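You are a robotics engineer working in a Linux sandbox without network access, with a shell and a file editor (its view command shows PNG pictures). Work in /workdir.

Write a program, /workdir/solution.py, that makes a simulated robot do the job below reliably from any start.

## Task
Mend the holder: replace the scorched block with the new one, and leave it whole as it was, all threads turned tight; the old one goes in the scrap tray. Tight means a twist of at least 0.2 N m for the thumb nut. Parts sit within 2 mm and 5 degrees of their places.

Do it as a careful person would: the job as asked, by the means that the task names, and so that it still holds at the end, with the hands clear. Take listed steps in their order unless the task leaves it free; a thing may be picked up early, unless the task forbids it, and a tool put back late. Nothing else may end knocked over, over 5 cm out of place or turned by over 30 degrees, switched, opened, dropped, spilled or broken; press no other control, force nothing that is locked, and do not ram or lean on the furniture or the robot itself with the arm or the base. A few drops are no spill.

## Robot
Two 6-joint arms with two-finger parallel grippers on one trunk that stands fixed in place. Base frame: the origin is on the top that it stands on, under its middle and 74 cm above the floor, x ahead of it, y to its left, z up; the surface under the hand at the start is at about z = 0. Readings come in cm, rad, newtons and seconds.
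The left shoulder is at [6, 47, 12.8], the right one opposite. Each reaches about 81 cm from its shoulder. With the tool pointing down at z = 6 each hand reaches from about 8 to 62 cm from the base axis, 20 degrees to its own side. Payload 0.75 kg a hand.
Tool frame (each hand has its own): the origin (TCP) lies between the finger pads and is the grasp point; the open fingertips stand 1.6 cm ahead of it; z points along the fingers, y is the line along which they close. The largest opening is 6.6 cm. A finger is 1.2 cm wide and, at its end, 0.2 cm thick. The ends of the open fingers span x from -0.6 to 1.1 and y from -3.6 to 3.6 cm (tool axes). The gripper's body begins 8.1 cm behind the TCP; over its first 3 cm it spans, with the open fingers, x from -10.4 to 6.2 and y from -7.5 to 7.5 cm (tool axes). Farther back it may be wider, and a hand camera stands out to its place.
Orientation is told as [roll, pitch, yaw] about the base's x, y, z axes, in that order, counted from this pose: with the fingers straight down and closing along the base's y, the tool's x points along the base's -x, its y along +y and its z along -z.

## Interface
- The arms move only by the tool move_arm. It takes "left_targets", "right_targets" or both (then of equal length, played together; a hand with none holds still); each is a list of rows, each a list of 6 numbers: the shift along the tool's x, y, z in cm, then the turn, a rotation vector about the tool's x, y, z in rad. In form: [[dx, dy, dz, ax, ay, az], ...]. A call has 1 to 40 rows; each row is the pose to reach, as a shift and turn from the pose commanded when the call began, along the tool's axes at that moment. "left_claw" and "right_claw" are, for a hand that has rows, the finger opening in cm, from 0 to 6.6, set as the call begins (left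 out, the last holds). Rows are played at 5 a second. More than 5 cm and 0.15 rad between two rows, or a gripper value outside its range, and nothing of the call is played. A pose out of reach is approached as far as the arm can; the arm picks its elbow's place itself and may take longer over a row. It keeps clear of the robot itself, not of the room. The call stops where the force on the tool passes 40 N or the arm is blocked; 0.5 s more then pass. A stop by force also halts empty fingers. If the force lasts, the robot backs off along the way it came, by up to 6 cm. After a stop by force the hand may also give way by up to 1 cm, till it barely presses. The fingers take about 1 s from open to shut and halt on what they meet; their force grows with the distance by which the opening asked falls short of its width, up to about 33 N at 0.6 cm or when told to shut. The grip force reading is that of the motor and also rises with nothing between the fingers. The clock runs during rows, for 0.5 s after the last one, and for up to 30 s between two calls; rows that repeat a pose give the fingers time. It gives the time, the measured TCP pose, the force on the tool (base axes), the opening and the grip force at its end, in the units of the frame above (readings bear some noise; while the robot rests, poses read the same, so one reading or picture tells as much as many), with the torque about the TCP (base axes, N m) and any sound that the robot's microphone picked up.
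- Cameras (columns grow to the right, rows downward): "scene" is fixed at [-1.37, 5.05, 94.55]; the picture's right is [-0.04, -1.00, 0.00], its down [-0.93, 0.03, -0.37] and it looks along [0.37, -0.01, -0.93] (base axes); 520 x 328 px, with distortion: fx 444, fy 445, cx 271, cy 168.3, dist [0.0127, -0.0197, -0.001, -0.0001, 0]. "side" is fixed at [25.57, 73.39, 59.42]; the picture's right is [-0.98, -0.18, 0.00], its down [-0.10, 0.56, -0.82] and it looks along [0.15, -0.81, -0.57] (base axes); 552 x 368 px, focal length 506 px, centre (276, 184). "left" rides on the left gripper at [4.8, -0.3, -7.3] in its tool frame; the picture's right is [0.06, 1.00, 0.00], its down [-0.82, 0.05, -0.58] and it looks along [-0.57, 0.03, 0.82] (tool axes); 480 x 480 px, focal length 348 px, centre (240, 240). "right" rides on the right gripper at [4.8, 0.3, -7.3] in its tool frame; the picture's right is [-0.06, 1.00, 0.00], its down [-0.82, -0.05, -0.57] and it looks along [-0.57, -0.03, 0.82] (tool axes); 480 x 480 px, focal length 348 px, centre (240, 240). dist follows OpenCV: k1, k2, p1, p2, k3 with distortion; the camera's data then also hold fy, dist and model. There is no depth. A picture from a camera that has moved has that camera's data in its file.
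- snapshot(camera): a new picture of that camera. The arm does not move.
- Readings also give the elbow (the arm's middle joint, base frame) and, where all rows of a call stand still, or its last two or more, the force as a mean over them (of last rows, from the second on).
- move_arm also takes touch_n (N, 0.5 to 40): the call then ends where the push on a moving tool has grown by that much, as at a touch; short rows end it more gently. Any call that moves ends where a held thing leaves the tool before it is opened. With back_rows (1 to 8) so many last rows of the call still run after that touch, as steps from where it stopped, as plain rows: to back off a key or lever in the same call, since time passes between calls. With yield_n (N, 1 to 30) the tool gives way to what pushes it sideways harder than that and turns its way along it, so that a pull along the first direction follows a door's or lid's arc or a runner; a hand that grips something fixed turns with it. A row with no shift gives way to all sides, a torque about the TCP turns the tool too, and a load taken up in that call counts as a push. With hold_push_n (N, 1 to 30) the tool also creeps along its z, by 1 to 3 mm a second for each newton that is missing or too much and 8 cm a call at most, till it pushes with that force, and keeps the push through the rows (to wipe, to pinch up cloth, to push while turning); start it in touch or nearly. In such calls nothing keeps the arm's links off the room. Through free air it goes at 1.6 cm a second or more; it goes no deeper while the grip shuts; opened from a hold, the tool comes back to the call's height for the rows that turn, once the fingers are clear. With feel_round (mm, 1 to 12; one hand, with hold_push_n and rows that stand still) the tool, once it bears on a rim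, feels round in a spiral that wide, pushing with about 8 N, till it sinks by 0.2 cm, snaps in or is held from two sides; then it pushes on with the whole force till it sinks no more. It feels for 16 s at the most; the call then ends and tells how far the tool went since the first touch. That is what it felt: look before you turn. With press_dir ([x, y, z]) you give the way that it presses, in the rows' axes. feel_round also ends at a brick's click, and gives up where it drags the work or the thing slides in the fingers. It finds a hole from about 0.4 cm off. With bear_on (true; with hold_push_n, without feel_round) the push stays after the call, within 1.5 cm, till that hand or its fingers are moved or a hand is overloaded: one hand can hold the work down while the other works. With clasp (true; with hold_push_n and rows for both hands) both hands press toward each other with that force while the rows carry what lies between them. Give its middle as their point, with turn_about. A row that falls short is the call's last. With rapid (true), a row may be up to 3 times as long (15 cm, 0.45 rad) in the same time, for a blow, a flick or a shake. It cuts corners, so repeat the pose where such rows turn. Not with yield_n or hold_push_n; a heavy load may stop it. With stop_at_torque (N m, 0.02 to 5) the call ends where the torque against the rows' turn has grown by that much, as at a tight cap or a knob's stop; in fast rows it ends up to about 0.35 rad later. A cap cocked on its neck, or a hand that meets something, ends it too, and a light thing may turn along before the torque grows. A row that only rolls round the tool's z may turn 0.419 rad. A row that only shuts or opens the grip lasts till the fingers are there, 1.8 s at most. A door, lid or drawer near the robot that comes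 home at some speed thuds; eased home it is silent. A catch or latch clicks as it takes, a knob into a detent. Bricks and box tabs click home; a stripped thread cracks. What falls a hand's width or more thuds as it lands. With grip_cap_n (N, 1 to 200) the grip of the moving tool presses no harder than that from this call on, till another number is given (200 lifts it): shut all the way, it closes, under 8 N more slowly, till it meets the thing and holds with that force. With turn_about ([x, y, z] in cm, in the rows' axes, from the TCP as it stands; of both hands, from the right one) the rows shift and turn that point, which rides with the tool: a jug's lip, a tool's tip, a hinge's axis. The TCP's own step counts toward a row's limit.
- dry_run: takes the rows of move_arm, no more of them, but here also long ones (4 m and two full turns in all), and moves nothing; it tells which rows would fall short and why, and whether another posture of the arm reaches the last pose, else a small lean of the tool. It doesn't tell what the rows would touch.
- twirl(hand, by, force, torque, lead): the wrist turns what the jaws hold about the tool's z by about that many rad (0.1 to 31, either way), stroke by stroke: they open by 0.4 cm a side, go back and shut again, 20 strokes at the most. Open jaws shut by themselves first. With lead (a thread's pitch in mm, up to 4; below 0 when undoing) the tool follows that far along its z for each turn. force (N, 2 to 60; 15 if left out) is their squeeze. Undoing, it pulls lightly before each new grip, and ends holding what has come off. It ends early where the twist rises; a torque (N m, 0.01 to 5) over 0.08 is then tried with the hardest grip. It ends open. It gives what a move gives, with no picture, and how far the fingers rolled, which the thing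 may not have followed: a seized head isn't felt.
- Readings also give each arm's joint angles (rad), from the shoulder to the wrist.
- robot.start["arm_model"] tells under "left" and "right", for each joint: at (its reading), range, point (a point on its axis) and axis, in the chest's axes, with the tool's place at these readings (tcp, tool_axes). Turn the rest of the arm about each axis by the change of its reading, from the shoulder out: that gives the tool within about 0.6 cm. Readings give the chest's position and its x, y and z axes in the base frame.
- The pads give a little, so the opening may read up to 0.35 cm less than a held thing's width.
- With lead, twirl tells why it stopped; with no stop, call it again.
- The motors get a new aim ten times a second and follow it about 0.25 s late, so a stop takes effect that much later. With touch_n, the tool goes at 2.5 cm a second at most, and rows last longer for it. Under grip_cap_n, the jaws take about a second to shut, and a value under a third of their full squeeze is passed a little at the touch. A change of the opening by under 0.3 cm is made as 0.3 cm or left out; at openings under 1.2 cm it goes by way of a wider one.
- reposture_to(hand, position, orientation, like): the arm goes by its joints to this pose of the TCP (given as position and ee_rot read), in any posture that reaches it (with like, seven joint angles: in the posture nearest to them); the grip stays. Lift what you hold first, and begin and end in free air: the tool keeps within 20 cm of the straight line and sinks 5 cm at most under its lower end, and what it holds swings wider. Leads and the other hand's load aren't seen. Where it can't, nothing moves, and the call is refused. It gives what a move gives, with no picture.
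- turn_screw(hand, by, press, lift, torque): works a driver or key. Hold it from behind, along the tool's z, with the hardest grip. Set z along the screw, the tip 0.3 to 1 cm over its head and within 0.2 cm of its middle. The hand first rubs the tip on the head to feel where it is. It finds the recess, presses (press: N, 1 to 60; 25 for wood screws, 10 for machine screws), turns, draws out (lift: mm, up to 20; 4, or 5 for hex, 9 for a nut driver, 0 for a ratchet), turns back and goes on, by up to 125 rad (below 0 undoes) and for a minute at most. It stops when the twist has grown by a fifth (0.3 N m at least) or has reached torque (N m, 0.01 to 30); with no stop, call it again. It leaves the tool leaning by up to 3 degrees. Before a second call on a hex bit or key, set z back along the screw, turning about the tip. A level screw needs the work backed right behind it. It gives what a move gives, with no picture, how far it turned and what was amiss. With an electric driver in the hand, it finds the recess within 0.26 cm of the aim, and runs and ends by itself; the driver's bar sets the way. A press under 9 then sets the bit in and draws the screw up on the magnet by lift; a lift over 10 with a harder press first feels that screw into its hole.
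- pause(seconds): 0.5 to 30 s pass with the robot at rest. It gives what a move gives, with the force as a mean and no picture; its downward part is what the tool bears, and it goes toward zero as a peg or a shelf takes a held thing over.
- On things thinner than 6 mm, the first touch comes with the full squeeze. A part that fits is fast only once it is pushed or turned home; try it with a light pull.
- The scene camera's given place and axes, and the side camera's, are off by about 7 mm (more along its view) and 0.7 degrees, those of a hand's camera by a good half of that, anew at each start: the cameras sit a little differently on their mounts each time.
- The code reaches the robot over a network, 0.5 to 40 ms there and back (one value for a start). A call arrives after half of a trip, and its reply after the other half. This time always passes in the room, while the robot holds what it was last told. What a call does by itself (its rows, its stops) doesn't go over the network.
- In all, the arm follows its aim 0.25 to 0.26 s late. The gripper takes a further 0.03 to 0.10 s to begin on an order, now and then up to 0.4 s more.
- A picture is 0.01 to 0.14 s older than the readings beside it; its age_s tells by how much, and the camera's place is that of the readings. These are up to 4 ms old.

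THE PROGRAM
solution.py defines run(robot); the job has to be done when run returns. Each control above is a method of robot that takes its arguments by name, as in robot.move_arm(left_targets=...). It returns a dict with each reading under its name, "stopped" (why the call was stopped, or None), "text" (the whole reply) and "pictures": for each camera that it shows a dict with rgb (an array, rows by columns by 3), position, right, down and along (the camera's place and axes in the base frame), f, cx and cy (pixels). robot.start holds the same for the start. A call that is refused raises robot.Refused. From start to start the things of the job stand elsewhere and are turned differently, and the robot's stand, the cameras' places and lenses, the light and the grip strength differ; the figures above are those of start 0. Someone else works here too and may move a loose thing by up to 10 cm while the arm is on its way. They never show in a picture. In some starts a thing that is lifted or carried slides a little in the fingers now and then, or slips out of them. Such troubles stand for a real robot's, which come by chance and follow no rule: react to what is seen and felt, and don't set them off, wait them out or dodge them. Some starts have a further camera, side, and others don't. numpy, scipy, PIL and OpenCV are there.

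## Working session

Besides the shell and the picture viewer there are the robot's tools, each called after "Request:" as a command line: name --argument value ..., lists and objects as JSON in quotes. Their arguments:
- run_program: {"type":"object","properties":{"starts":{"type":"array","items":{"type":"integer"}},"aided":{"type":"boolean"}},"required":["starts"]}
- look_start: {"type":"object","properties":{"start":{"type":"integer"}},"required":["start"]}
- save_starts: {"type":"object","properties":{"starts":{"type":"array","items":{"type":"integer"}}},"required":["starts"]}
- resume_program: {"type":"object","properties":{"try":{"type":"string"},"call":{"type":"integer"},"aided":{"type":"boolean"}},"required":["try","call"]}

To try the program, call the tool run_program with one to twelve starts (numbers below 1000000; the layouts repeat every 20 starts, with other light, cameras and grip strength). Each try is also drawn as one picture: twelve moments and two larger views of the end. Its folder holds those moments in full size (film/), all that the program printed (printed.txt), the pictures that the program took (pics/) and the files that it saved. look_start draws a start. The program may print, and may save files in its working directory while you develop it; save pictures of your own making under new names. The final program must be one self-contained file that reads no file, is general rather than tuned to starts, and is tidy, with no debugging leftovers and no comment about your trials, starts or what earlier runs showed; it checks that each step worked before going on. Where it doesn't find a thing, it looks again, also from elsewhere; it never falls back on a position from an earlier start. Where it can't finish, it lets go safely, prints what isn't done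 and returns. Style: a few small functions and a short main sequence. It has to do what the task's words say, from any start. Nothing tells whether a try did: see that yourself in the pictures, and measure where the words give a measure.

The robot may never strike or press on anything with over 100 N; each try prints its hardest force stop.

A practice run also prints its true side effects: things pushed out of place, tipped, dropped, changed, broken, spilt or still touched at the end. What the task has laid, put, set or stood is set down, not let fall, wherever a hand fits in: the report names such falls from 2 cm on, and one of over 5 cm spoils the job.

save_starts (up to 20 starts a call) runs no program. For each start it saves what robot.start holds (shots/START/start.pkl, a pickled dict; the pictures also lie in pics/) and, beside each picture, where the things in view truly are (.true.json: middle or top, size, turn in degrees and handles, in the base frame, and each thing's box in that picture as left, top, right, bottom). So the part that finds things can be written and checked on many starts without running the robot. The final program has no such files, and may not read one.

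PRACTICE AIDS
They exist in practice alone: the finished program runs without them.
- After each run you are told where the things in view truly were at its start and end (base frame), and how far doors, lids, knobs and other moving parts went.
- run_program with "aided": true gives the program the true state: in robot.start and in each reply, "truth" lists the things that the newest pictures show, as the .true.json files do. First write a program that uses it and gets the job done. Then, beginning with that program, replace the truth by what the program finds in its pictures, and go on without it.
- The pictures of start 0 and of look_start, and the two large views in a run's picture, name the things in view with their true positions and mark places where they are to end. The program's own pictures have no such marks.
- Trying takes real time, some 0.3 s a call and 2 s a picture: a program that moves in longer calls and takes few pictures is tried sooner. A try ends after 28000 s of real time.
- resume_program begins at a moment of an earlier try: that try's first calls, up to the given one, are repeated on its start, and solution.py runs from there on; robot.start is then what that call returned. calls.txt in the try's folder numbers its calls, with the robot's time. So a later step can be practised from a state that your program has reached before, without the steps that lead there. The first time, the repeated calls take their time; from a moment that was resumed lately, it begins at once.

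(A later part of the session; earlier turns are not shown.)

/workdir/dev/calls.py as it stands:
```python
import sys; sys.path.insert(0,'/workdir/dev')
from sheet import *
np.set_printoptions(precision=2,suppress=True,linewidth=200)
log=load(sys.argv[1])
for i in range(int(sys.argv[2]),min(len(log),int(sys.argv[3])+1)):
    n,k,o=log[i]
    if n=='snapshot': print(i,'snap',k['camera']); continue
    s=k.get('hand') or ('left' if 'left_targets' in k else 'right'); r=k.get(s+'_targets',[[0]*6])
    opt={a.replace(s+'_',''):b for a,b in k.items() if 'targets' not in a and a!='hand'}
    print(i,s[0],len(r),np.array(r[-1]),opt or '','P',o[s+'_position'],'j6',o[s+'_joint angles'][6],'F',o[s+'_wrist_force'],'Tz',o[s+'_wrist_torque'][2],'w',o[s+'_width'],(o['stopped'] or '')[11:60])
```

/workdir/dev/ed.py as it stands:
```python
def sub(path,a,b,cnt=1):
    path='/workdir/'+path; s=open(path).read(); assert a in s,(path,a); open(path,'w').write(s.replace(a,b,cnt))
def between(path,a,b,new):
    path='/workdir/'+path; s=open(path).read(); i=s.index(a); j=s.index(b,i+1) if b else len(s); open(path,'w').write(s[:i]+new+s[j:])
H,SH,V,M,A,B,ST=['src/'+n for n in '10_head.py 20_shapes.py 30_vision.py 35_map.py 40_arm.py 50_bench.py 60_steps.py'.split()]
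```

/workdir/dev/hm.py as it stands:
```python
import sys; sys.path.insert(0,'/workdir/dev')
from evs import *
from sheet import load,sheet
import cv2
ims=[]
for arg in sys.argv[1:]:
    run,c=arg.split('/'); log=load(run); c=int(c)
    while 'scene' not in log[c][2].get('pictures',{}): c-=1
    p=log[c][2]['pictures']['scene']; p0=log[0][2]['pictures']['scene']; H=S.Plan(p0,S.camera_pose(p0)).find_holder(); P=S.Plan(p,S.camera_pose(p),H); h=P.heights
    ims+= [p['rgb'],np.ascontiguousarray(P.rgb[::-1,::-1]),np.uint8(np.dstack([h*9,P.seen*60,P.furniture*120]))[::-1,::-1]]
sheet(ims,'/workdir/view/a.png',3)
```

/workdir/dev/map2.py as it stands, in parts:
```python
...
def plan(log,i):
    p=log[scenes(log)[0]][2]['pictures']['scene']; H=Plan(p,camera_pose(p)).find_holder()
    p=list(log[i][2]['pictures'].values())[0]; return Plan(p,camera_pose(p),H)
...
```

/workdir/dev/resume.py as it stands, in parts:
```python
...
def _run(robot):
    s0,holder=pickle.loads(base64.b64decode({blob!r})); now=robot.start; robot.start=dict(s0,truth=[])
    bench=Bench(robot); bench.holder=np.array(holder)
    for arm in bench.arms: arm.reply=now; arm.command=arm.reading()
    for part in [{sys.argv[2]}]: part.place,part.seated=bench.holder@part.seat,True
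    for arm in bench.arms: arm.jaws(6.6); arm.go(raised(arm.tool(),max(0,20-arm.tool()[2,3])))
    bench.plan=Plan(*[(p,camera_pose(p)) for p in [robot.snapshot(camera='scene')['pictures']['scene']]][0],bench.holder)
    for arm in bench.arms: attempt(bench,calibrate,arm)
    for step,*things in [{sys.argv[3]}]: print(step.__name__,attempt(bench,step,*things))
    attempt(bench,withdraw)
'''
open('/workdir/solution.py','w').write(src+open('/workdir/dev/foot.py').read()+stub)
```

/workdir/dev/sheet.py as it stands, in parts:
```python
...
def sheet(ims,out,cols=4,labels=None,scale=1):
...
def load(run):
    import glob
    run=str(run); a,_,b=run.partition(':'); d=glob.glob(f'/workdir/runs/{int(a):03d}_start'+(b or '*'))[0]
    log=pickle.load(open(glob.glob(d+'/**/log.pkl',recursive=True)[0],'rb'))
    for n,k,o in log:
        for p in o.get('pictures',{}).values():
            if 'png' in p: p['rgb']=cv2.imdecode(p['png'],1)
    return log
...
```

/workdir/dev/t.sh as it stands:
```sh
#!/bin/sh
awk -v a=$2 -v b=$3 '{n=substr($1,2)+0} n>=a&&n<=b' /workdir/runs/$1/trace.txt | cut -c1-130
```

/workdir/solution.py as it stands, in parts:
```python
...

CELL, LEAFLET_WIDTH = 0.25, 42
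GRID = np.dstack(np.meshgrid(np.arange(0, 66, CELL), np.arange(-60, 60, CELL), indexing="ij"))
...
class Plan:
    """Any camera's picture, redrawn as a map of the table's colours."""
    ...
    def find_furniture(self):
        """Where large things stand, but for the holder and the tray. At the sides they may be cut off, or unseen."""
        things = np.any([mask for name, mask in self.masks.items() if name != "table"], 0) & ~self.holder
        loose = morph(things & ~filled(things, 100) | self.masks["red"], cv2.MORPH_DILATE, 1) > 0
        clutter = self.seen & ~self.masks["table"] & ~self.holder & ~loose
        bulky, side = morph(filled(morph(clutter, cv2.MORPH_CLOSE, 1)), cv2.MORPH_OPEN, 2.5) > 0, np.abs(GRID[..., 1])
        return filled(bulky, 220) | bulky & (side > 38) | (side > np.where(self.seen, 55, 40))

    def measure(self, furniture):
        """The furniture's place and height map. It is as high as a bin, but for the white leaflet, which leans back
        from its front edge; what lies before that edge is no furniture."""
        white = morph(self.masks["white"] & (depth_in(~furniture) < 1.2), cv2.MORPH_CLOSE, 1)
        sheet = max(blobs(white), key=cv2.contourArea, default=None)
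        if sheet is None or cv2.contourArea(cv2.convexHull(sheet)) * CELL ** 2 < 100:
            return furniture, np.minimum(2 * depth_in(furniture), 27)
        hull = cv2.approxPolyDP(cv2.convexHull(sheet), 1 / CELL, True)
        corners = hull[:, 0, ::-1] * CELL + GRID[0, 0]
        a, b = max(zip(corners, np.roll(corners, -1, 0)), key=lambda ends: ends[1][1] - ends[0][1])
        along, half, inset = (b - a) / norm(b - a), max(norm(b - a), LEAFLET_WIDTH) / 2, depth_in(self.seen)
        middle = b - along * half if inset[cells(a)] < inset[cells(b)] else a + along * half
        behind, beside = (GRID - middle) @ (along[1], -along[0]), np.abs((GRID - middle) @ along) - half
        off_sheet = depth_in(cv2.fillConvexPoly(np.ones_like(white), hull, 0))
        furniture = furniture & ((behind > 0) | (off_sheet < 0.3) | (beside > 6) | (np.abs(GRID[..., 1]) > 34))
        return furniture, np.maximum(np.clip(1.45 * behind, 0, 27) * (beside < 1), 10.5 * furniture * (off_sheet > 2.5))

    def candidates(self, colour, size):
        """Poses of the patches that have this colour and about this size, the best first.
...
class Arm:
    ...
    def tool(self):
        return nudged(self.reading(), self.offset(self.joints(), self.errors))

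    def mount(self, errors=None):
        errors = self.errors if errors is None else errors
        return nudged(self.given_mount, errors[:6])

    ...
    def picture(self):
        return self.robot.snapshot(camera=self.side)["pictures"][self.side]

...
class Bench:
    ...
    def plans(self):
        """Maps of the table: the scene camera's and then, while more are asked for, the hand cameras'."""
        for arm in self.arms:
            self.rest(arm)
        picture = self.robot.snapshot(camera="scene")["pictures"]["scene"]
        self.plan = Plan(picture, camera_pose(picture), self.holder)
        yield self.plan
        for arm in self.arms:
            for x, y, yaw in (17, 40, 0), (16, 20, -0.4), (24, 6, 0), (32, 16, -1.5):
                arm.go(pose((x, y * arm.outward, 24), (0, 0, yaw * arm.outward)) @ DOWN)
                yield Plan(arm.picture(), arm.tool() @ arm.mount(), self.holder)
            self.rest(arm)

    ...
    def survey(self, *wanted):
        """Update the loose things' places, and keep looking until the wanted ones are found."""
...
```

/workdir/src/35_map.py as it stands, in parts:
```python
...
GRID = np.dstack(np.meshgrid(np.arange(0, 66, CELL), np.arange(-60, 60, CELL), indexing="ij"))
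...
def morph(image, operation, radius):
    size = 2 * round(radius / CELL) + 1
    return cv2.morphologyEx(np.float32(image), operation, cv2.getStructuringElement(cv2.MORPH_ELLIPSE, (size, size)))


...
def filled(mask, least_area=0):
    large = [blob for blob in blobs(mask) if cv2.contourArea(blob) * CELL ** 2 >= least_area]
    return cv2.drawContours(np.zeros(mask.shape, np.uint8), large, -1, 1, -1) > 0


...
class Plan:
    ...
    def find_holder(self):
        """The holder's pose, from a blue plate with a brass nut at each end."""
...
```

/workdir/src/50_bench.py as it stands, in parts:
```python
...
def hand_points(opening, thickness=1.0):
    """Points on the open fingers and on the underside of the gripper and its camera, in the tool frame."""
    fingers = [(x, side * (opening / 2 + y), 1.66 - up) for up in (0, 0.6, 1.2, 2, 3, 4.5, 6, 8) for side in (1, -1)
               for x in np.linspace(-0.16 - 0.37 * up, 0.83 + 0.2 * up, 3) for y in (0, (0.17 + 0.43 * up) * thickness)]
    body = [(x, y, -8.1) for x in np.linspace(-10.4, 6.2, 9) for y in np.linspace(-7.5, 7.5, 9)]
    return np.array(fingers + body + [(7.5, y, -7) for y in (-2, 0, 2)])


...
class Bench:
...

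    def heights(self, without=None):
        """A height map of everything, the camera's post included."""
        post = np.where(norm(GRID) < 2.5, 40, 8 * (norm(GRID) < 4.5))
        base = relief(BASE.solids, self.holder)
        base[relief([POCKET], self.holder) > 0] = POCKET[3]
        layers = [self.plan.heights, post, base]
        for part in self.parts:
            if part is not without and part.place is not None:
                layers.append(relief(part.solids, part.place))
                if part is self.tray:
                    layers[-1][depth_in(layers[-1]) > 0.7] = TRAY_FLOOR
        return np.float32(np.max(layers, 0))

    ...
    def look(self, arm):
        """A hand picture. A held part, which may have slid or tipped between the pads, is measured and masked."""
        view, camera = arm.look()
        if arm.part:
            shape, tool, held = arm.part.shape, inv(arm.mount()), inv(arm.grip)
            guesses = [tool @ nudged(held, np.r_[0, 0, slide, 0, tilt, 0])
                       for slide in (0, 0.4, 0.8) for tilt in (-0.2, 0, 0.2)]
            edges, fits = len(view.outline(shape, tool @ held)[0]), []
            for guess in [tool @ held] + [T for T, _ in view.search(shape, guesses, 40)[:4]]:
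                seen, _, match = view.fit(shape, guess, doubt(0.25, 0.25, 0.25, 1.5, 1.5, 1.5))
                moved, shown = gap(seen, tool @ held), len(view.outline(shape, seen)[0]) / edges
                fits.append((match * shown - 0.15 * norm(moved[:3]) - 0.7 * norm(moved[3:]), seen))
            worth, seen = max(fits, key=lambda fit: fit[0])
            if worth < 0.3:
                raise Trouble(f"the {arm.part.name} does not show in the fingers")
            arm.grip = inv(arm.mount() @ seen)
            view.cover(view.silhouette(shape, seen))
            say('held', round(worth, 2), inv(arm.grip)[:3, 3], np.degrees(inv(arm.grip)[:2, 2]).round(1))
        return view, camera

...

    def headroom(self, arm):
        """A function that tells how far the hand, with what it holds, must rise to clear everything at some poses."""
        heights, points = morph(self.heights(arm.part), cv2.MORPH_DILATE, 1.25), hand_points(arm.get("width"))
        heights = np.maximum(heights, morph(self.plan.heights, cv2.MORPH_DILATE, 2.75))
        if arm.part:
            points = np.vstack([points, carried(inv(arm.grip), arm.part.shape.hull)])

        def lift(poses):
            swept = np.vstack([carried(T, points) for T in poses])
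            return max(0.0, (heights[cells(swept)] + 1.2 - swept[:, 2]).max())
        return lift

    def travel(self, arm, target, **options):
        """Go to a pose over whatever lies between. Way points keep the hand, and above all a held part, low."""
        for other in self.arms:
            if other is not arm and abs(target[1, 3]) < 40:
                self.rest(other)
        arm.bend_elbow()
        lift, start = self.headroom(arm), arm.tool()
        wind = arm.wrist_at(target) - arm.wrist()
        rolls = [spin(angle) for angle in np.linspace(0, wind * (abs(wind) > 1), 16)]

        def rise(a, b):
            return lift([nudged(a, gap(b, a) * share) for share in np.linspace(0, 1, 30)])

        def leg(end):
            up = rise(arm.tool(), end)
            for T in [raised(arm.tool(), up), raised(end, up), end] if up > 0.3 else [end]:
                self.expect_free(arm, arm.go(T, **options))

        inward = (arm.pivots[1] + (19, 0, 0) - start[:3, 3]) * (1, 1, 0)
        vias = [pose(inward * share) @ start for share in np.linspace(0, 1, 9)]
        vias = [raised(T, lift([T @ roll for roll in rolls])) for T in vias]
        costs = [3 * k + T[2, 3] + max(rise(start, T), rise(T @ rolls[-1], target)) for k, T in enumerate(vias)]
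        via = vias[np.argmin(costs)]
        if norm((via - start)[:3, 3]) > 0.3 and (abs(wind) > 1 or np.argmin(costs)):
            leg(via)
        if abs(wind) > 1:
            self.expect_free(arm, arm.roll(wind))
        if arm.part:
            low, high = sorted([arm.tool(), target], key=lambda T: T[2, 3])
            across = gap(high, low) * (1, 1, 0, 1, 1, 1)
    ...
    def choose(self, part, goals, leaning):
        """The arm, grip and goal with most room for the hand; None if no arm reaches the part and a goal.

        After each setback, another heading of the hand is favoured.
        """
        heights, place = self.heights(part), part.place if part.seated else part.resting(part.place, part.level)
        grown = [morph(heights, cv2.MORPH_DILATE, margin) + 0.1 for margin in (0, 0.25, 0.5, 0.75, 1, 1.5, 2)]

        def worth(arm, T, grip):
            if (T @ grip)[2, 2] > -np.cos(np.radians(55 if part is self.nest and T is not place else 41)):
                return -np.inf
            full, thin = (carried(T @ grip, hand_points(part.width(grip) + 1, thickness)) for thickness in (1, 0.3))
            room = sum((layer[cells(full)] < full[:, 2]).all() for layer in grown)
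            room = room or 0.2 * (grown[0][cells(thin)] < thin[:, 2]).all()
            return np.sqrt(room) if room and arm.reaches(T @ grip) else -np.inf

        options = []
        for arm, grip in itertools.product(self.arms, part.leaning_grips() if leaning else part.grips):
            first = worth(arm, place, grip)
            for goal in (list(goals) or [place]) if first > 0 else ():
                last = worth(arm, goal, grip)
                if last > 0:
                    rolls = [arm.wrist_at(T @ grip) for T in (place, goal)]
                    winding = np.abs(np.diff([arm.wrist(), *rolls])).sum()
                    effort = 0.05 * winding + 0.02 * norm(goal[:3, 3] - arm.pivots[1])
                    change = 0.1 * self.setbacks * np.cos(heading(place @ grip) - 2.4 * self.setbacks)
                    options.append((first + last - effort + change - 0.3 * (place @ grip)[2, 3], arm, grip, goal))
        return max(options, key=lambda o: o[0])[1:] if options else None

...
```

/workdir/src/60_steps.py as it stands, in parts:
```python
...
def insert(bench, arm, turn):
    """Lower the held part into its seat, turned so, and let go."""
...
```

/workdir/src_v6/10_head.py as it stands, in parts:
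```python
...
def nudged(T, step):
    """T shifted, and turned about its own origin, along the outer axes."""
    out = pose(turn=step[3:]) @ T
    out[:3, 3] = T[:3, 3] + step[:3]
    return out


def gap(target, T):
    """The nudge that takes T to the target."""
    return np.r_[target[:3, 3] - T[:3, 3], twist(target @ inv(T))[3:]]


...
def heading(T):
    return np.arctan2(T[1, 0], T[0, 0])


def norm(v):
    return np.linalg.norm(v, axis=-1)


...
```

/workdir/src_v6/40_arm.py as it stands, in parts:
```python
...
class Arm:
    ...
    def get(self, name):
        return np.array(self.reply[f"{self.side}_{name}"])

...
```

View /workdir/runs/035_start11/film.png

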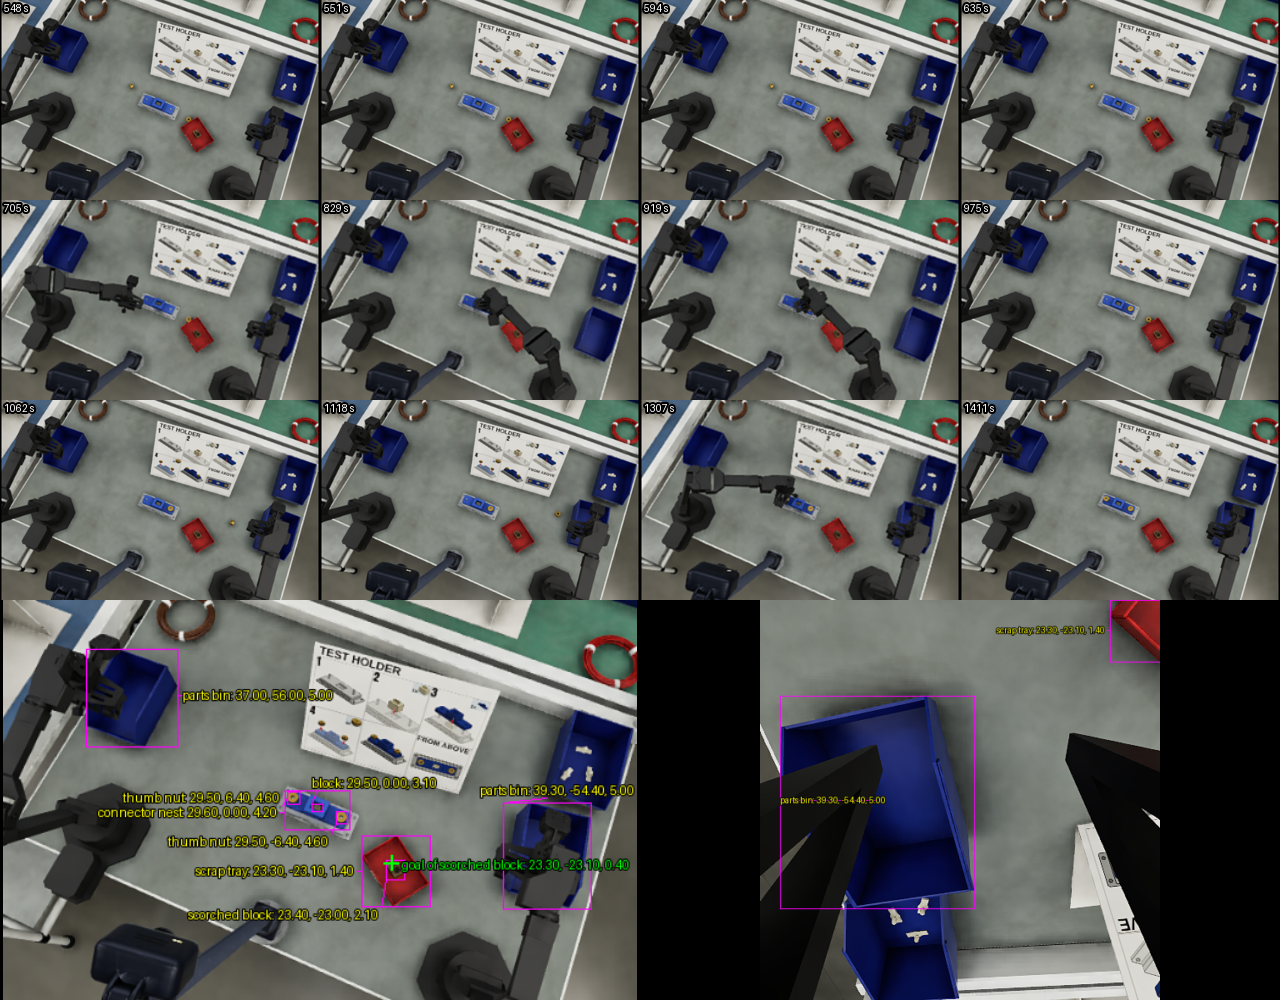

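View /workdir/view/a.png

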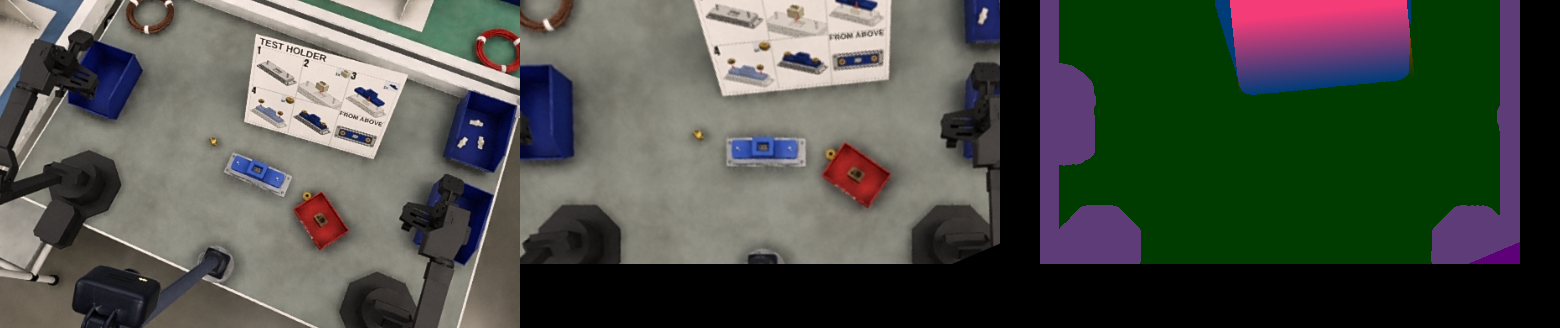

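```bash
cd /workdir && cp src/35_map.py tmp/35_old.py && python3 - <<'E'
import sys; sys.path.insert(0,'dev')
from ed import *
between(M,'        loose = morph(things & ~filled','        return filled(bulky','''        side = np.abs(GRID[..., 1])
        loose = morph(things & ~filled(things, 100) & (side < 43) | self.masks["red"], cv2.MORPH_DILATE, 1) > 0
        clutter = self.seen & ~self.masks["table"] & ~self.holder & ~loose
        bulky = morph(filled(morph(clutter, cv2.MORPH_CLOSE, 1)), cv2.MORPH_OPEN, 2.5) > 0
''')
E
cat > tmp/cmpmap.py <<'E'
import glob,pickle,numpy as np,cv2,sys
sys.path.insert(0,'dev')
from sheet import sheet
def build(m):
    G={}; exec(''.join(open(f).read() for f in ['src/10_head.py','src/20_shapes.py','src/30_vision.py',m]),G); return G
O,N=build('tmp/35_old.py'),build('src/35_map.py'); ims=[]; lab=[]
for d in sorted(glob.glob('runs/02[4-6]_start*'))+glob.glob('runs/030*'):
    try: log=pickle.load(open(d+'/log.pkl','rb'))
    except: continue
    S=[o['pictures']['scene'] for n,k,o in log if n=='snapshot' and 'scene' in o['pictures']]
    out=[]
    for i,p in enumerate(S[:1]+S[4::4]):
        p['rgb']=cv2.imdecode(p['png'],1)
        if i==0: H=O['Plan'](p,O['camera_pose'](p)).find_holder(); H2=N['Plan'](p,O['camera_pose'](p)).find_holder(); assert np.allclose(H,H2); continue
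        a,b=O['Plan'](p,O['camera_pose'](p),H),N['Plan'](p,O['camera_pose'](p),H)
        pts=H[:2,3]+np.array([(x,y) for x in (1,7.5,14) for y in (-52.5,51.5)])
        out.append([int((q.heights[N['cells'](pts)]<5).sum()) for q in (a,b)])
    if max(max(o) for o in out)>0: print(d,out)
    if max(o[1] for o in out)>0: ims.append(np.ascontiguousarray(np.uint8(b.rgb*0.7+np.dstack([b.heights*0,(b.heights>0)*70,b.heights*0]))[::-1,::-1])); lab.append(d[5:])
if ims: sheet(ims[:9],'view/a.png',3,lab[:9])
E
python3 tmp/cmpmap.py
```

```text
runs/024_start64 [[3, 3], [3, 3], [3, 3]]
runs/024_start70 [[3, 0], [3, 0], [3, 0], [3, 0]]
runs/024_start71 [[0, 0], [3, 0], [0, 0]]
runs/026_start84 [[3, 3], [3, 3], [3, 3]]
runs/026_start90 [[3, 0], [3, 0], [3, 0], [3, 0]]
runs/026_start91 [[3, 0], [3, 0], [3, 0]]
runs/026_start92 [[2, 0], [1, 0], [1, 0]]
runs/030_start11 [[2, 0], [3, 0], [1, 0], [3, 0], [1, 0], [2, 1]]
```

View /workdir/view/a.png

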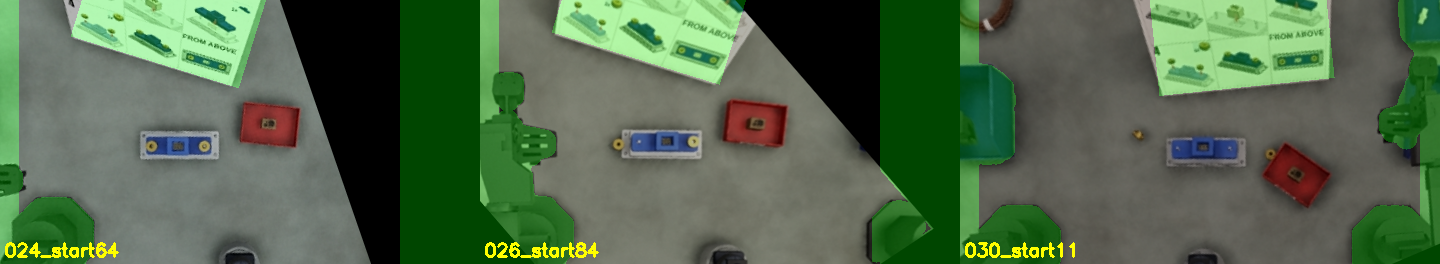

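```bash
cd /workdir && python3 - <<'E'
import sys; sys.path.insert(0,'dev')
from ed import *
sub(M,'np.where(self.seen, 55, 40))','np.where(self.seen, 55, 34))')
sub(M,'CELL, LEAFLET_WIDTH = 0.25, 42','CELL, LEAFLET_WIDTH, BIN_HEIGHT = 0.25, 42, 10.5')
sub(M,'''        return furniture, np.maximum(np.clip(1.45 * behind, 0, 27) * (beside < 1), 10.5 * furniture * (off_sheet > 2.5))

''','''        leaflet = np.clip(1.45 * behind, 0, 27) * (beside < 1)
        return furniture, np.maximum(leaflet, BIN_HEIGHT * (furniture & (off_sheet > 2.5)))

    def correct(self, other):
        """Where another map shows the table, there is no bin."""
        self.heights[(morph(other.masks["table"], cv2.MORPH_CLOSE, 2.5) > 0) & (self.heights == BIN_HEIGHT)] = 0

''')
sub(B,'''                yield Plan(arm.picture(), arm.tool() @ arm.mount(), self.holder)
''','''                plan = Plan(arm.picture(), arm.tool() @ arm.mount(), self.holder)
                self.plan.correct(plan)
                yield plan
''')
E
python3 tmp/cmpmap.py; python3 dev/resume.py 30:11 "bench.new,bench.nest" "(screw_on,bench.nuts[0])"; python3 - <<'E'
s=open('/workdir/solution.py').read()
s=s.replace("    for step,*things in [","    bench.survey(*bench.nuts); bench.nuts.sort(key=lambda n:n.place[1,3])\n    for step,*things in [")
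open('/workdir/solution.py','w').write(s)
E
```

```text
runs/024_start64 [[3, 0], [3, 0], [3, 0]]
runs/024_start70 [[3, 0], [3, 0], [3, 0], [3, 0]]
runs/024_start71 [[0, 0], [3, 0], [0, 0]]
runs/026_start84 [[3, 0], [3, 0], [3, 0]]
runs/026_start90 [[3, 0], [3, 0], [3, 0], [3, 0]]
runs/026_start91 [[3, 0], [3, 0], [3, 0]]
runs/026_start92 [[2, 0], [1, 0], [1, 0]]
runs/030_start11 [[2, 0], [3, 0], [1, 0], [3, 0], [1, 0], [2, 1]]
```

Request:
resume_program --try "030_start11" --call 340 --aided true

```text
start 11: the program ran to its end; ended at 1059 s after 299 calls; force stops 0; side effects: none; picture: runs/036_start11/film.png
truly, at the start (base frame, cm): block middle [48.5, 21.0, 1.7], turned 173.0 degrees; connector nest middle [29.5, 0.0, 4.2], turned -90.0 degrees; thumb nut middle [29.5, 6.4, 4.6], turned -90.0 degrees; thumb nut middle [29.5, -6.4, 4.6], turned -90.0 degrees; scorched block middle [29.5, 0.0, 3.1], turned -90.0 degrees; scrap tray top [23.6, -22.8, 0.4], turned -125.0 degrees; test holder leaflet middle [55.5, -9.0, 13.3], turned -84.0 degrees; scrap tray middle [23.6, -22.8, 1.4], turned -125.0 degrees
truly, at the end (base frame, cm): block middle [29.5, 0.0, 3.1], turned 90.0 degrees; connector nest middle [29.6, 0.0, 4.2], turned -90.0 degrees; thumb nut middle [33.7, 16.8, 1.4], turned 55.0 degrees; thumb nut middle [29.5, 6.4, 4.6], turned -13.0 degrees; scorched block middle [23.3, -23.2, 2.1], turned -124.0 degrees; scrap tray top [23.2, -23.3, 0.4], turned -125.0 degrees; parts bin middle [37.0, 56.0, 5.0], turned -88.0 degrees; parts bin middle [37.0, -57.0, 5.0], turned -92.0 degrees; scrap tray middle [23.2, -23.3, 1.4], turned -125.0 degrees; harness clip middle [63.9, -54.6, 1.2], turned -20.0 degrees
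[88] Trouble: the hand did not get where it was sent
screw_on True
```

```bash
cd /workdir && rm -rf src_v6 && cp -r src src_v6 && cat src/[1-6]*.py dev/foot.py dev/drop2.py > solution.py && python3 -c "import solution" && awk 'length>120' src/*.py
```

```text
(no output)
```

Request:
run_program --starts '[17,19,20,21,22,23,25,27]' --aided true

```text
start 17: the program ran to its end; ended at 1209 s after 741 calls; force stops 0; side effects: none; picture: runs/037_start17/film.png
truly, at the start (base frame, cm): block middle [18.5, 2.8, 1.7], turned -38.0 degrees; connector nest middle [24.5, 10.0, 4.2], turned -90.0 degrees; thumb nut middle [24.5, 16.4, 4.6], turned -90.0 degrees; thumb nut middle [24.5, 3.6, 4.6], turned -90.0 degrees; scorched block middle [24.5, 10.0, 3.1], turned -90.0 degrees; scrap tray top [27.2, -10.9, 0.4], turned -76.0 degrees; scrap tray middle [27.2, -10.9, 1.4], turned -76.0 degrees; test holder leaflet middle [53.1, 14.6, 13.3], turned -100.0 degrees
truly, at the end (base frame, cm): block middle [24.5, 10.0, 3.1], turned -90.0 degrees; connector nest middle [24.5, 9.9, 4.2], turned -90.0 degrees; thumb nut middle [24.5, 16.4, 4.6], turned 120.0 degrees; thumb nut middle [24.5, 3.6, 4.6], turned 42.0 degrees; scorched block middle [27.9, -12.4, 2.1], turned -75.0 degrees; scrap tray top [27.2, -10.9, 0.4], turned -76.0 degrees; parts bin middle [32.0, -47.0, 5.0], turned -92.0 degrees; parts bin middle [32.0, 66.0, 5.0], turned -88.0 degrees; harness clip middle [58.9, -44.6, 1.2], turned -20.0 degrees; parts bin middle [61.0, -47.0, 5.0], turned -88.0 degrees; harness clip middle [61.1, -49.8, 1.2], turned 10.0 degrees; scrap tray middle [27.2, -10.9, 1.4], turned -76.0 degrees; test holder leaflet middle [53.1, 14.6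, 13.3], turned -100.0 degrees
[173] Trouble: dropped thumb nut
[309] Trouble: dropped new block
[331] Trouble: dropped new block
[350] Trouble: the hand did not get where it was sent
[370] Trouble: the hand did not get where it was sent
[459] Trouble: dropped nest
[612] Trouble: dropped thumb nut
[637] Trouble: a thumb nut sits askew in the fingers
The holder is mended.

start 19: the program ran to its end; ended at 613 s after 318 calls; force stops 0; side effects: none; picture: runs/037_start19/film.png
truly, at the start (base frame, cm): block middle [12.6, 3.3, 1.7], turned 36.0 degrees; connector nest middle [24.5, 0.0, 4.2], turned -90.0 degrees; thumb nut middle [24.5, 6.4, 4.6], turned -90.0 degrees; thumb nut middle [24.5, -6.4, 4.6], turned -90.0 degrees; scorched block middle [24.5, 0.0, 3.1], turned -90.0 degrees; scrap tray top [22.0, -24.1, 0.4], turned -97.0 degrees; scrap tray middle [22.0, -24.1, 1.4], turned -97.0 degrees; test holder leaflet middle [55.0, 10.5, 13.3], turned -75.0 degrees; parts bin middle [32.0, -57.0, 5.0], turned -92.0 degrees
truly, at the end (base frame, cm): block middle [12.6, 3.3, 1.7], turned 36.0 degrees; connector nest middle [31.3, -2.6, 1.8], turned -85.0 degrees; thumb nut middle [25.0, 15.5, 0.8], turned -172.0 degrees; thumb nut middle [38.7, -1.1, 0.8], turned 79.0 degrees; scorched block middle [19.5, -19.9, 2.4], turned -94.0 degrees; scrap tray top [22.0, -24.1, 0.4], turned -97.0 degrees; parts bin middle [32.0, 56.0, 5.0], turned -88.0 degrees; parts bin middle [32.0, -57.0, 5.0], turned -92.0 degrees; scrap tray middle [22.0, -24.1, 1.4], turned -97.0 degrees; harness clip middle [58.9, -54.6, 1.2], turned -20.0 degrees; parts bin middle [61.0, -57.0, 5.0], turned -88.0 degrees; wire coil middle [63.0, 57.0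, 1.4], turned 79.0 degrees; harness clip middle [61.1, -59.8, 1.2], turned 10.0 degrees
[105] Trouble: dropped thumb nut
[212] Trouble: the nest slipped out of the fingers
[233] Trouble: dropped scorched block
[241] Trouble: the hand did not get where it was sent
[249] Trouble: the hand did not get where it was sent
[257] Trouble: the hand did not get where it was sent
[265] Trouble: the hand did not get where it was sent
[274] Trouble: the hand did not get where it was sent
[283] Trouble: the hand did not get where it was sent
[292] Trouble: the hand did not get where it was sent
[301] Trouble: the hand did not get where it was sent
[309] Trouble: the hand did not get where it was sent
[317] Trouble: the hand did not get where it was sent
Not done: fit the new block; fit the nest; screw the thumb nuts on tight; check the result

start 20: the program ran to its end; ended at 1007 s after 674 calls; force stops 0; side effects: none; picture: runs/037_start20/film.png
truly, at the start (base frame, cm): block middle [38.4, 3.7, 1.7], turned -133.0 degrees; connector nest middle [29.5, 10.0, 4.2], turned -90.0 degrees; thumb nut middle [29.5, 16.4, 4.6], turned -90.0 degrees; thumb nut middle [29.5, 3.6, 4.6], turned -90.0 degrees; scorched block middle [29.5, 10.0, 3.1], turned -90.0 degrees; scrap tray top [32.6, -14.4, 0.4], turned -105.0 degrees; scrap tray middle [32.6, -14.4, 1.4], turned -105.0 degrees; test holder leaflet middle [63.0, 9.6, 13.3], turned -101.0 degrees; parts bin middle [37.0, 66.0, 5.0], turned -88.0 degrees; parts bin middle [37.0, -47.0, 5.0], turned -92.0 degrees
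truly, at the end (base frame, cm): block middle [29.5, 10.0, 3.1], turned -90.0 degrees; connector nest middle [29.5, 10.0, 4.2], turned -90.0 degrees; thumb nut middle [29.5, 16.4, 4.6], turned 47.0 degrees; thumb nut middle [29.5, 3.6, 4.6], turned 34.0 degrees; scorched block middle [32.7, -14.8, 2.1], turned -88.0 degrees; scrap tray top [32.5, -14.4, 0.4], turned -105.0 degrees; parts bin middle [37.0, -47.0, 5.0], turned -92.0 degrees; parts bin middle [37.0, 66.0, 5.0], turned -88.0 degrees; scrap tray middle [32.5, -14.4, 1.4], turned -105.0 degrees
[204] Trouble: dropped nest
[279] Trouble: dropped scorched block
[310] Trouble: dropped new block
[346] Trouble: dropped new block
[405] Trouble: the nest slipped out of the fingers
[428] Trouble: dropped nest
The holder is mended.

start 21: the program ran to its end; ended at 1311 s after 809 calls; force stops 0; side effects: none; picture: runs/037_start21/film.png
truly, at the start (base frame, cm): block middle [31.6, 12.4, 1.7], turned -45.0 degrees; connector nest middle [24.5, 5.0, 4.2], turned -90.0 degrees; thumb nut middle [24.5, 11.4, 4.6], turned -90.0 degrees; thumb nut middle [24.5, -1.4, 4.6], turned -90.0 degrees; scorched block middle [24.5, 5.0, 3.1], turned -90.0 degrees; scrap tray top [32.9, -17.2, 0.4], turned -105.0 degrees; scrap tray middle [32.9, -17.2, 1.4], turned -105.0 degrees; test holder leaflet middle [56.0, -1.1, 13.3], turned -89.0 degrees
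truly, at the end (base frame, cm): block middle [24.5, 5.0, 3.1], turned -90.0 degrees; connector nest middle [24.5, 5.0, 4.2], turned -90.0 degrees; thumb nut middle [24.5, 11.4, 4.6], turned 39.0 degrees; thumb nut middle [24.5, -1.4, 4.6], turned 138.0 degrees; scorched block middle [32.7, -18.6, 2.1], turned -105.0 degrees; scrap tray top [32.9, -17.2, 0.4], turned -105.0 degrees; parts bin middle [32.0, -52.0, 5.0], turned -92.0 degrees; parts bin middle [32.0, 61.0, 5.0], turned -88.0 degrees; scrap tray middle [32.9, -17.2, 1.4], turned -105.0 degrees; harness clip middle [58.9, -49.6, 1.2], turned -20.0 degrees; parts bin middle [61.0, -52.0, 5.0], turned -88.0 degrees; harness clip middle [61.1, -54.8, 1.2], turned 10.0 degrees
[119] Trouble: dropped thumb nut
[187] Trouble: dropped thumb nut
[210] Trouble: dropped thumb nut
[258] Trouble: dropped nest
[281] Trouble: dropped nest
[360] Trouble: dropped new block
[369] Trouble: the new block is not where it was
[381] Trouble: the new block is not where it was
[400] Trouble: the new block is not where it was
[420] Trouble: the new block is not in sight
[427] Trouble: the new block is not where it was
[520] Trouble: dropped thumb nut
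[525] Trouble: the thumb nut is not where it was
[543] Trouble: the hand did not get where it was sent
[561] Trouble: the hand did not get where it was sent
The holder is mended.

start 22: the program ran to its end; ended at 941 s after 608 calls; force stops 0; side effects: none; picture: runs/037_start22/film.png
truly, at the start (base frame, cm): block middle [37.4, 5.9, 1.7], turned 168.0 degrees; connector nest middle [29.5, 5.0, 4.2], turned -90.0 degrees; thumb nut middle [29.5, 11.4, 4.6], turned -90.0 degrees; thumb nut middle [29.5, -1.4, 4.6], turned -90.0 degrees; scorched block middle [29.5, 5.0, 3.1], turned -90.0 degrees; scrap tray top [29.6, -13.3, 0.4], turned 176.0 degrees; scrap tray middle [29.6, -13.3, 1.4], turned 176.0 degrees; test holder leaflet middle [59.4, -1.1, 13.3], turned -104.0 degrees
truly, at the end (base frame, cm): block middle [29.5, 5.0, 3.1], turned 90.0 degrees; connector nest middle [29.5, 5.0, 4.2], turned -90.0 degrees; thumb nut middle [29.5, 11.4, 4.6], turned -134.0 degrees; thumb nut middle [29.5, -1.4, 4.6], turned 2.0 degrees; scorched block middle [29.8, -11.8, 2.1], turned -93.0 degrees; scrap tray top [29.6, -13.3, 0.4], turned 176.0 degrees; parts bin middle [37.0, -52.0, 5.0], turned -92.0 degrees; scrap tray middle [29.6, -13.3, 1.4], turned 176.0 degrees
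[222] Trouble: dropped nest
[271] Trouble: dropped scorched block
[326] Trouble: dropped nest
[524] Trouble: dropped thumb nut
The holder is mended.

start 23: the program ran to its end; ended at 774 s after 544 calls; force stops 0; side effects: none; picture: runs/037_start23/film.png
truly, at the start (base frame, cm): block middle [39.1, 8.4, 1.7], turned -36.0 degrees; connector nest middle [29.5, 15.0, 4.2], turned -90.0 degrees; thumb nut middle [29.5, 21.4, 4.6], turned -90.0 degrees; thumb nut middle [29.5, 8.6, 4.6], turned -90.0 degrees; scorched block middle [29.5, 15.0, 3.1], turned -90.0 degrees; scrap tray top [25.3, -6.9, 0.4], turned -70.0 degrees; scrap tray middle [25.3, -6.9, 1.4], turned -70.0 degrees; test holder leaflet middle [59.1, 2.6, 13.3], turned -79.0 degrees; parts bin middle [37.0, -42.0, 5.0], turned -92.0 degrees
truly, at the end (base frame, cm): block middle [29.5, 15.0, 3.1], turned -90.0 degrees; connector nest middle [29.5, 15.0, 4.2], turned -90.0 degrees; thumb nut middle [29.5, 21.4, 4.6], turned 43.0 degrees; thumb nut middle [29.5, 8.6, 4.6], turned 35.0 degrees; scorched block middle [25.2, -6.9, 2.1], turned -70.0 degrees; scrap tray top [25.3, -6.9, 0.4], turned -70.0 degrees; parts bin middle [37.0, -42.0, 5.0], turned -92.0 degrees; parts bin middle [37.0, 71.0, 5.0], turned -88.0 degrees
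[223] Trouble: dropped nest
[244] Trouble: dropped scorched block
The holder is mended.

start 25: the program ran to its end; ended at 1229 s after 760 calls; force stops 0; side effects: none; picture: runs/037_start25/film.png
truly, at the start (base frame, cm): block middle [36.8, 6.9, 1.7], turned 121.0 degrees; connector nest middle [24.5, 5.0, 4.2], turned -90.0 degrees; thumb nut middle [24.5, 11.4, 4.6], turned -90.0 degrees; thumb nut middle [24.5, -1.4, 4.6], turned -90.0 degrees; scorched block middle [24.5, 5.0, 3.1], turned -90.0 degrees; scrap tray top [33.8, -12.2, 0.4], turned -82.0 degrees; scrap tray middle [33.8, -12.2, 1.4], turned -82.0 degrees; test holder leaflet middle [58.0, 6.8, 13.3], turned -77.0 degrees
truly, at the end (base frame, cm): block middle [24.5, 5.0, 3.1], turned 90.0 degrees; connector nest middle [24.5, 5.0, 4.2], turned -90.0 degrees; thumb nut middle [24.5, 11.4, 4.6], turned 47.0 degrees; thumb nut middle [24.5, -1.4, 4.6], turned -114.0 degrees; scorched block middle [34.3, -11.9, 1.7], turned -81.0 degrees; scrap tray top [33.8, -12.2, 0.4], turned -82.0 degrees; parts bin middle [32.0, -52.0, 5.0], turned -92.0 degrees; parts bin middle [32.0, 61.0, 5.0], turned -88.0 degrees; harness clip middle [58.9, -49.6, 1.2], turned -20.0 degrees; scrap tray middle [33.8, -12.2, 1.4], turned -82.0 degrees; parts bin middle [61.0, -52.0, 5.0], turned -88.0 degrees; harness clip middle [61.1, -54.8, 1.2], turned 10.0 degrees
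[210] Trouble: dropped nest
[230] Trouble: dropped scorched block
[258] Trouble: dropped scorched block
[325] Trouble: dropped new block
[449] Trouble: the thumb nut slipped out of the fingers
[603] Trouble: dropped thumb nut
[634] Trouble: dropped thumb nut
The holder is mended.

start 27: the program ran to its end; ended at 1349 s after 841 calls; force stops 0; side effects: none; picture: runs/037_start27/film.png
truly, at the start (base frame, cm): block middle [35.9, -10.7, 1.7], turned 126.0 degrees; connector nest middle [29.5, 0.0, 4.2], turned -90.0 degrees; thumb nut middle [29.5, 6.4, 4.6], turned -90.0 degrees; thumb nut middle [29.5, -6.4, 4.6], turned -90.0 degrees; scorched block middle [29.5, 0.0, 3.1], turned -90.0 degrees; scrap tray top [15.7, -13.1, 0.4], turned 40.0 degrees; test holder leaflet middle [58.8, 1.8, 13.3], turned -105.0 degrees; scrap tray middle [15.7, -13.1, 1.4], turned 40.0 degrees; parts bin middle [37.0, -57.0, 5.0], turned -92.0 degrees
truly, at the end (base frame, cm): block middle [29.5, 0.0, 3.1], turned 90.0 degrees; connector nest middle [29.6, 0.0, 4.2], turned -90.0 degrees; thumb nut middle [29.5, 6.4, 4.6], turned -151.0 degrees; thumb nut middle [29.5, -6.4, 4.6], turned 174.0 degrees; scorched block middle [15.1, -12.5, 2.1], turned -140.0 degrees; scrap tray top [15.7, -13.1, 0.4], turned 40.0 degrees; parts bin middle [37.0, 56.0, 5.0], turned -88.0 degrees; parts bin middle [37.0, -57.0, 5.0], turned -92.0 degrees; scrap tray middle [15.7, -13.1, 1.4], turned 40.0 degrees
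[107] Trouble: dropped thumb nut
[132] Trouble: dropped thumb nut
[266] Trouble: dropped thumb nut
[317] Trouble: dropped scorched block
[376] Trouble: dropped new block
[400] Trouble: dropped new block
[468] Trouble: dropped nest
[496] Trouble: dropped nest
[707] Trouble: dropped thumb nut
The holder is mended.
```

```bash
cd /workdir && dev/t.sh 037_start19 228 270 | grep -v " fit \| find \| turn "; python3 dev/calls.py 37:19 236 249; python3 dev/hm.py 37:19/238
```

```text
[230] held 0.95 [-0.08  0.02  2.91] [ 0.5 -0.1]
[233] DROP scorched block [ -2.35 -21.33   7.91]
[233] TROUBLE dropped scorched block
[233] > let_go
[233] > scrap
[233] > survey scorched block scrap tray
[236] > survey new block
[237] > pick new block
[237] > scout new block
[239]  sight new block 1.44 0.85 tilt 0 | 1.31 0.79 tilt 22 | [10.95  2.06  1.2 ] cpu 3
[239] > stand_up new block
[239] > straddle new block
[241] TROUBLE the hand did not get where it was sent
[241] > let_go
[241] > survey new block
[243] > pick new block
[243] > scout new block
[246]  sight new block 1.66 1.00 tilt 0 | 1.35 0.83 tilt 17 | [11.01  2.1   1.22] cpu 6
[246] > stand_up new block
[246] > straddle new block
[249] TROUBLE the hand did not get where it was sent
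[249] > let_go
[249] > survey new block
[251] > pick new block
[251] > scout new block
[254]  sight new block 1.53 0.90 tilt 0 | 1.38 0.88 tilt 16 | [11.    2.07  1.3 ] cpu 7
[254] > stand_up new block
[254] > straddle new block
[257] TROUBLE the hand did not get where it was sent
[257] > let_go
[257] > survey new block
[259] > pick new block
[259] > scout new block
[262]  sight new block 1.61 0.99 tilt 0 | 1.24 0.99 tilt 179 | [11.    2.09  1.37] cpu 7
[262] > stand_up new block
[262] > straddle new block
[265] TROUBLE the hand did not get where it was sent
[265] > let_go
[265] > survey new block
[267] > pick new block
[267] > scout new block
[270]  sight new block 1.66 1.00 tilt 0 | 1.37 0.85 tilt 18 | [10.97  2.    1.2 ] cpu 7
[270] > stand_up new block
[270] > straddle new block
236 snap scene
237 snap scene
238 l 16 [ 14.11 -43.02  14.78  -0.01   0.01   1.2 ] {'claw': 6.6} P [13.18, 5.39, 9.26] j6 0.229 F [-0.9, 2.8, 0.5] Tz 0.05 w 6.58 
239 snap left
240 l 16 [ 34.72  29.05 -14.11   0.02  -0.01  -1.19]  P [26.64, 47.7, 23.53] j6 -0.066 F [-1.9, -0.4, -1.7] Tz 0.07 w 6.58 
241 r 9 [  0.87   0.59 -24.46   0.     0.02   0.  ] {'claw': 6.6} P [26.03, -45.99, 39.27] j6 0.0 F [-1.1, 0.6, -2.9] Tz 0.04 w 6.58 
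242 r 6 [-0.99 -0.23 15.42  0.03 -0.01  0.01]  P [26.52, -45.95, 23.99] j6 0.026 F [2.5, -0.7, 0.9] Tz 0.05 w 6.58 
243 snap scene
244 l 6 [ 0.    0.    0.    0.    0.   -2.06]  P [26.73, 47.81, 23.65] j6 1.974 F [-0.1, -0.9, -0.7] Tz -0.05 w 6.58 
245 l 16 [32.46 31.54 15.45 -0.   -0.02  1.45] {'claw': 6.6} P [14.7, 4.79, 9.09] j6 1.998 F [-1.1, 3.0, -0.2] Tz 0.06 w 6.58 
246 snap left
247 l 6 [0.   0.   0.   0.   0.   2.04]  P [14.66, 4.54, 8.98] j6 -0.031 F [-0.2, 2.0, -0.2] Tz 0.03 w 6.58 
248 l 16 [ 41.31  18.7  -14.49   0.02  -0.01  -1.43]  P [26.66, 47.53, 23.56] j6 -0.056 F [-1.9, -1.0, -2.0] Tz 0.04 w 6.58 
249 r 9 [  0.65  -0.32 -24.77  -0.     0.    -0.  ] {'claw': 6.6} P [26.47, -45.89, 39.53] j6 0.03 F [-1.4, 0.7, -1.1] Tz -0.01 w 6.58 
```

```bash
cd /workdir && python3 - <<'E'
import sys; sys.path.insert(0,'dev')
from ed import *
between(B,'    def headroom(self, arm):','        if arm.part:\n            points = np','''    def headroom(self, arm, post=POST_HEIGHT):
        """A function that tells how far the hand, with what it holds, must rise to clear everything at some poses."""
        heights, points = morph(self.heights(arm.part, post), cv2.MORPH_DILATE, 1.25), hand_points(arm.get("width"))
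        heights = np.maximum(heights, morph(self.plan.heights, cv2.MORPH_DILATE, 2.75))
''')
between(B,'    def heights(self, without=None):','        base = relief','''    def heights(self, without=None, post=POST_HEIGHT):
        """A height map of everything, the camera's post included."""
''')
sub(B,'layers = [self.plan.heights, post, base]','layers = [self.plan.heights, base, post * (norm(GRID) < 2.5), 8 * (norm(GRID) < 4.5)]')
sub(M,'CELL, LEAFLET_WIDTH, BIN_HEIGHT = 0.25, 42, 10.5','CELL, LEAFLET_WIDTH, BIN_HEIGHT, POST_HEIGHT = 0.25, 42, 10.5, 40')
sub(B,'''        """Go to a pose over whatever lies between. Way points keep the hand, and above all a held part, low."""''',
'''        """Go to a pose over whatever lies between, and round the post. Way points keep a held part low."""''')
sub(B,'''        lift, start = self.headroom(arm), arm.tool()
''','''        lift, low_lift, start = self.headroom(arm), self.headroom(arm, post=0), arm.tool()
''')
between(B,'        def rise(a, b):','            for T in [raised','''        def line(a, b):
            return [nudged(a, gap(b, a) * share) for share in np.linspace(0, 1, 30)]

        def leg(end):
            up = low_lift(line(arm.tool(), end))
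''')
sub(B,'max(rise(start, T), rise(T @ rolls[-1], target))','lift(line(start, T) + line(T @ rolls[-1], target))')
sub(B,'''        After each setback, another heading of the hand is favoured.''','''        After each setback, another arm and heading of the hand are favoured.''')
sub(B,'''                    change = 0.1 * self.setbacks * np.cos(heading(place @ grip) - 2.4 * self.setbacks)
                    options.append((first + last - effort + change - 0.3 * (place @ grip)[2, 3], arm, grip, goal))
''','''                    change = np.cos(heading(place @ grip) - 2.4 * self.setbacks) + arm.outward * (-1) ** self.setbacks
                    bonus = 0.1 * self.setbacks * change - 0.3 * (place @ grip)[2, 3]
                    options.append((first + last - effort + bonus, arm, grip, goal))
''')
E
awk 'length>120' src/*.py; sed -n '/def travel/,/leg(target)/p' src/50_bench.py; python3 dev/resume.py 37:19 "" "(fit,bench.new)"
```

```text
    def travel(self, arm, target, **options):
        """Go to a pose over whatever lies between, and round the post. Way points keep a held part low."""
        for other in self.arms:
            if other is not arm and abs(target[1, 3]) < 40:
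                self.rest(other)
        arm.bend_elbow()
        lift, low_lift, start = self.headroom(arm), self.headroom(arm, post=0), arm.tool()
        wind = arm.wrist_at(target) - arm.wrist()
        rolls = [spin(angle) for angle in np.linspace(0, wind * (abs(wind) > 1), 16)]

        def line(a, b):
            return [nudged(a, gap(b, a) * share) for share in np.linspace(0, 1, 30)]

        def leg(end):
            up = low_lift(line(arm.tool(), end))
            for T in [raised(arm.tool(), up), raised(end, up), end] if up > 0.3 else [end]:
                self.expect_free(arm, arm.go(T, **options))

        inward = (arm.pivots[1] + (19, 0, 0) - start[:3, 3]) * (1, 1, 0)
        vias = [pose(inward * share) @ start for share in np.linspace(0, 1, 9)]
        vias = [raised(T, lift([T @ roll for roll in rolls])) for T in vias]
        costs = [3 * k + T[2, 3] + lift(line(start, T) + line(T @ rolls[-1], target)) for k, T in enumerate(vias)]
        via = vias[np.argmin(costs)]
        if norm((via - start)[:3, 3]) > 0.3 and (abs(wind) > 1 or np.argmin(costs)):
            leg(via)
        if abs(wind) > 1:
            self.expect_free(arm, arm.roll(wind))
        if arm.part:
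            low, high = sorted([arm.tool(), target], key=lambda T: T[2, 3])
            across = gap(high, low) * (1, 1, 0, 1, 1, 1)
            level = [nudged(raised(low, 0.5), across * share) for share in np.linspace(0, 0.8, 17)]
            clear = list(itertools.takewhile(lambda T: lift([T]) < 0.3, level))[:-2]
            if clear and apart(clear[-1], low) > 5:
                leg(clear[-1])
        leg(target)
```

Request:
resume_program --try "037_start19" --call 237 --aided true

```text
start 19: the program ran to its end; ended at 586 s after 117 calls; force stops 0; side effects: none; picture: runs/038_start19/film.png
truly, at the start (base frame, cm): block middle [12.6, 3.3, 1.7], turned 36.0 degrees; connector nest middle [24.5, 0.0, 4.2], turned -90.0 degrees; thumb nut middle [24.5, 6.4, 4.6], turned -90.0 degrees; thumb nut middle [24.5, -6.4, 4.6], turned -90.0 degrees; scorched block middle [24.5, 0.0, 3.1], turned -90.0 degrees; scrap tray top [22.0, -24.1, 0.4], turned -97.0 degrees; scrap tray middle [22.0, -24.1, 1.4], turned -97.0 degrees; test holder leaflet middle [55.0, 10.5, 13.3], turned -75.0 degrees; parts bin middle [32.0, -57.0, 5.0], turned -92.0 degrees
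truly, at the end (base frame, cm): block middle [24.5, 0.0, 3.1], turned -90.0 degrees; connector nest middle [31.3, -2.6, 1.8], turned -85.0 degrees; thumb nut middle [25.0, 15.5, 0.8], turned -172.0 degrees; thumb nut middle [38.7, -1.1, 0.8], turned 79.0 degrees; scorched block middle [19.5, -19.9, 2.4], turned -94.0 degrees; scrap tray top [22.0, -24.1, 0.4], turned -97.0 degrees; parts bin middle [32.0, 56.0, 5.0], turned -88.0 degrees; parts bin middle [32.0, -57.0, 5.0], turned -92.0 degrees; scrap tray middle [22.0, -24.1, 1.4], turned -97.0 degrees; harness clip middle [58.9, -54.6, 1.2], turned -20.0 degrees; parts bin middle [61.0, -57.0, 5.0], turned -88.0 degrees; wire coil middle [63.0, 57.0, 1.4], turned 79.0 degrees; harness clip middle [61.1, -59.8, 1.2], turned 10.0 degrees
[59] Trouble: the hand did not get where it was sent
[62] While setting down: the hand did not get where it was sent
[80] Trouble: the hand did not get where it was sent
fit True
```

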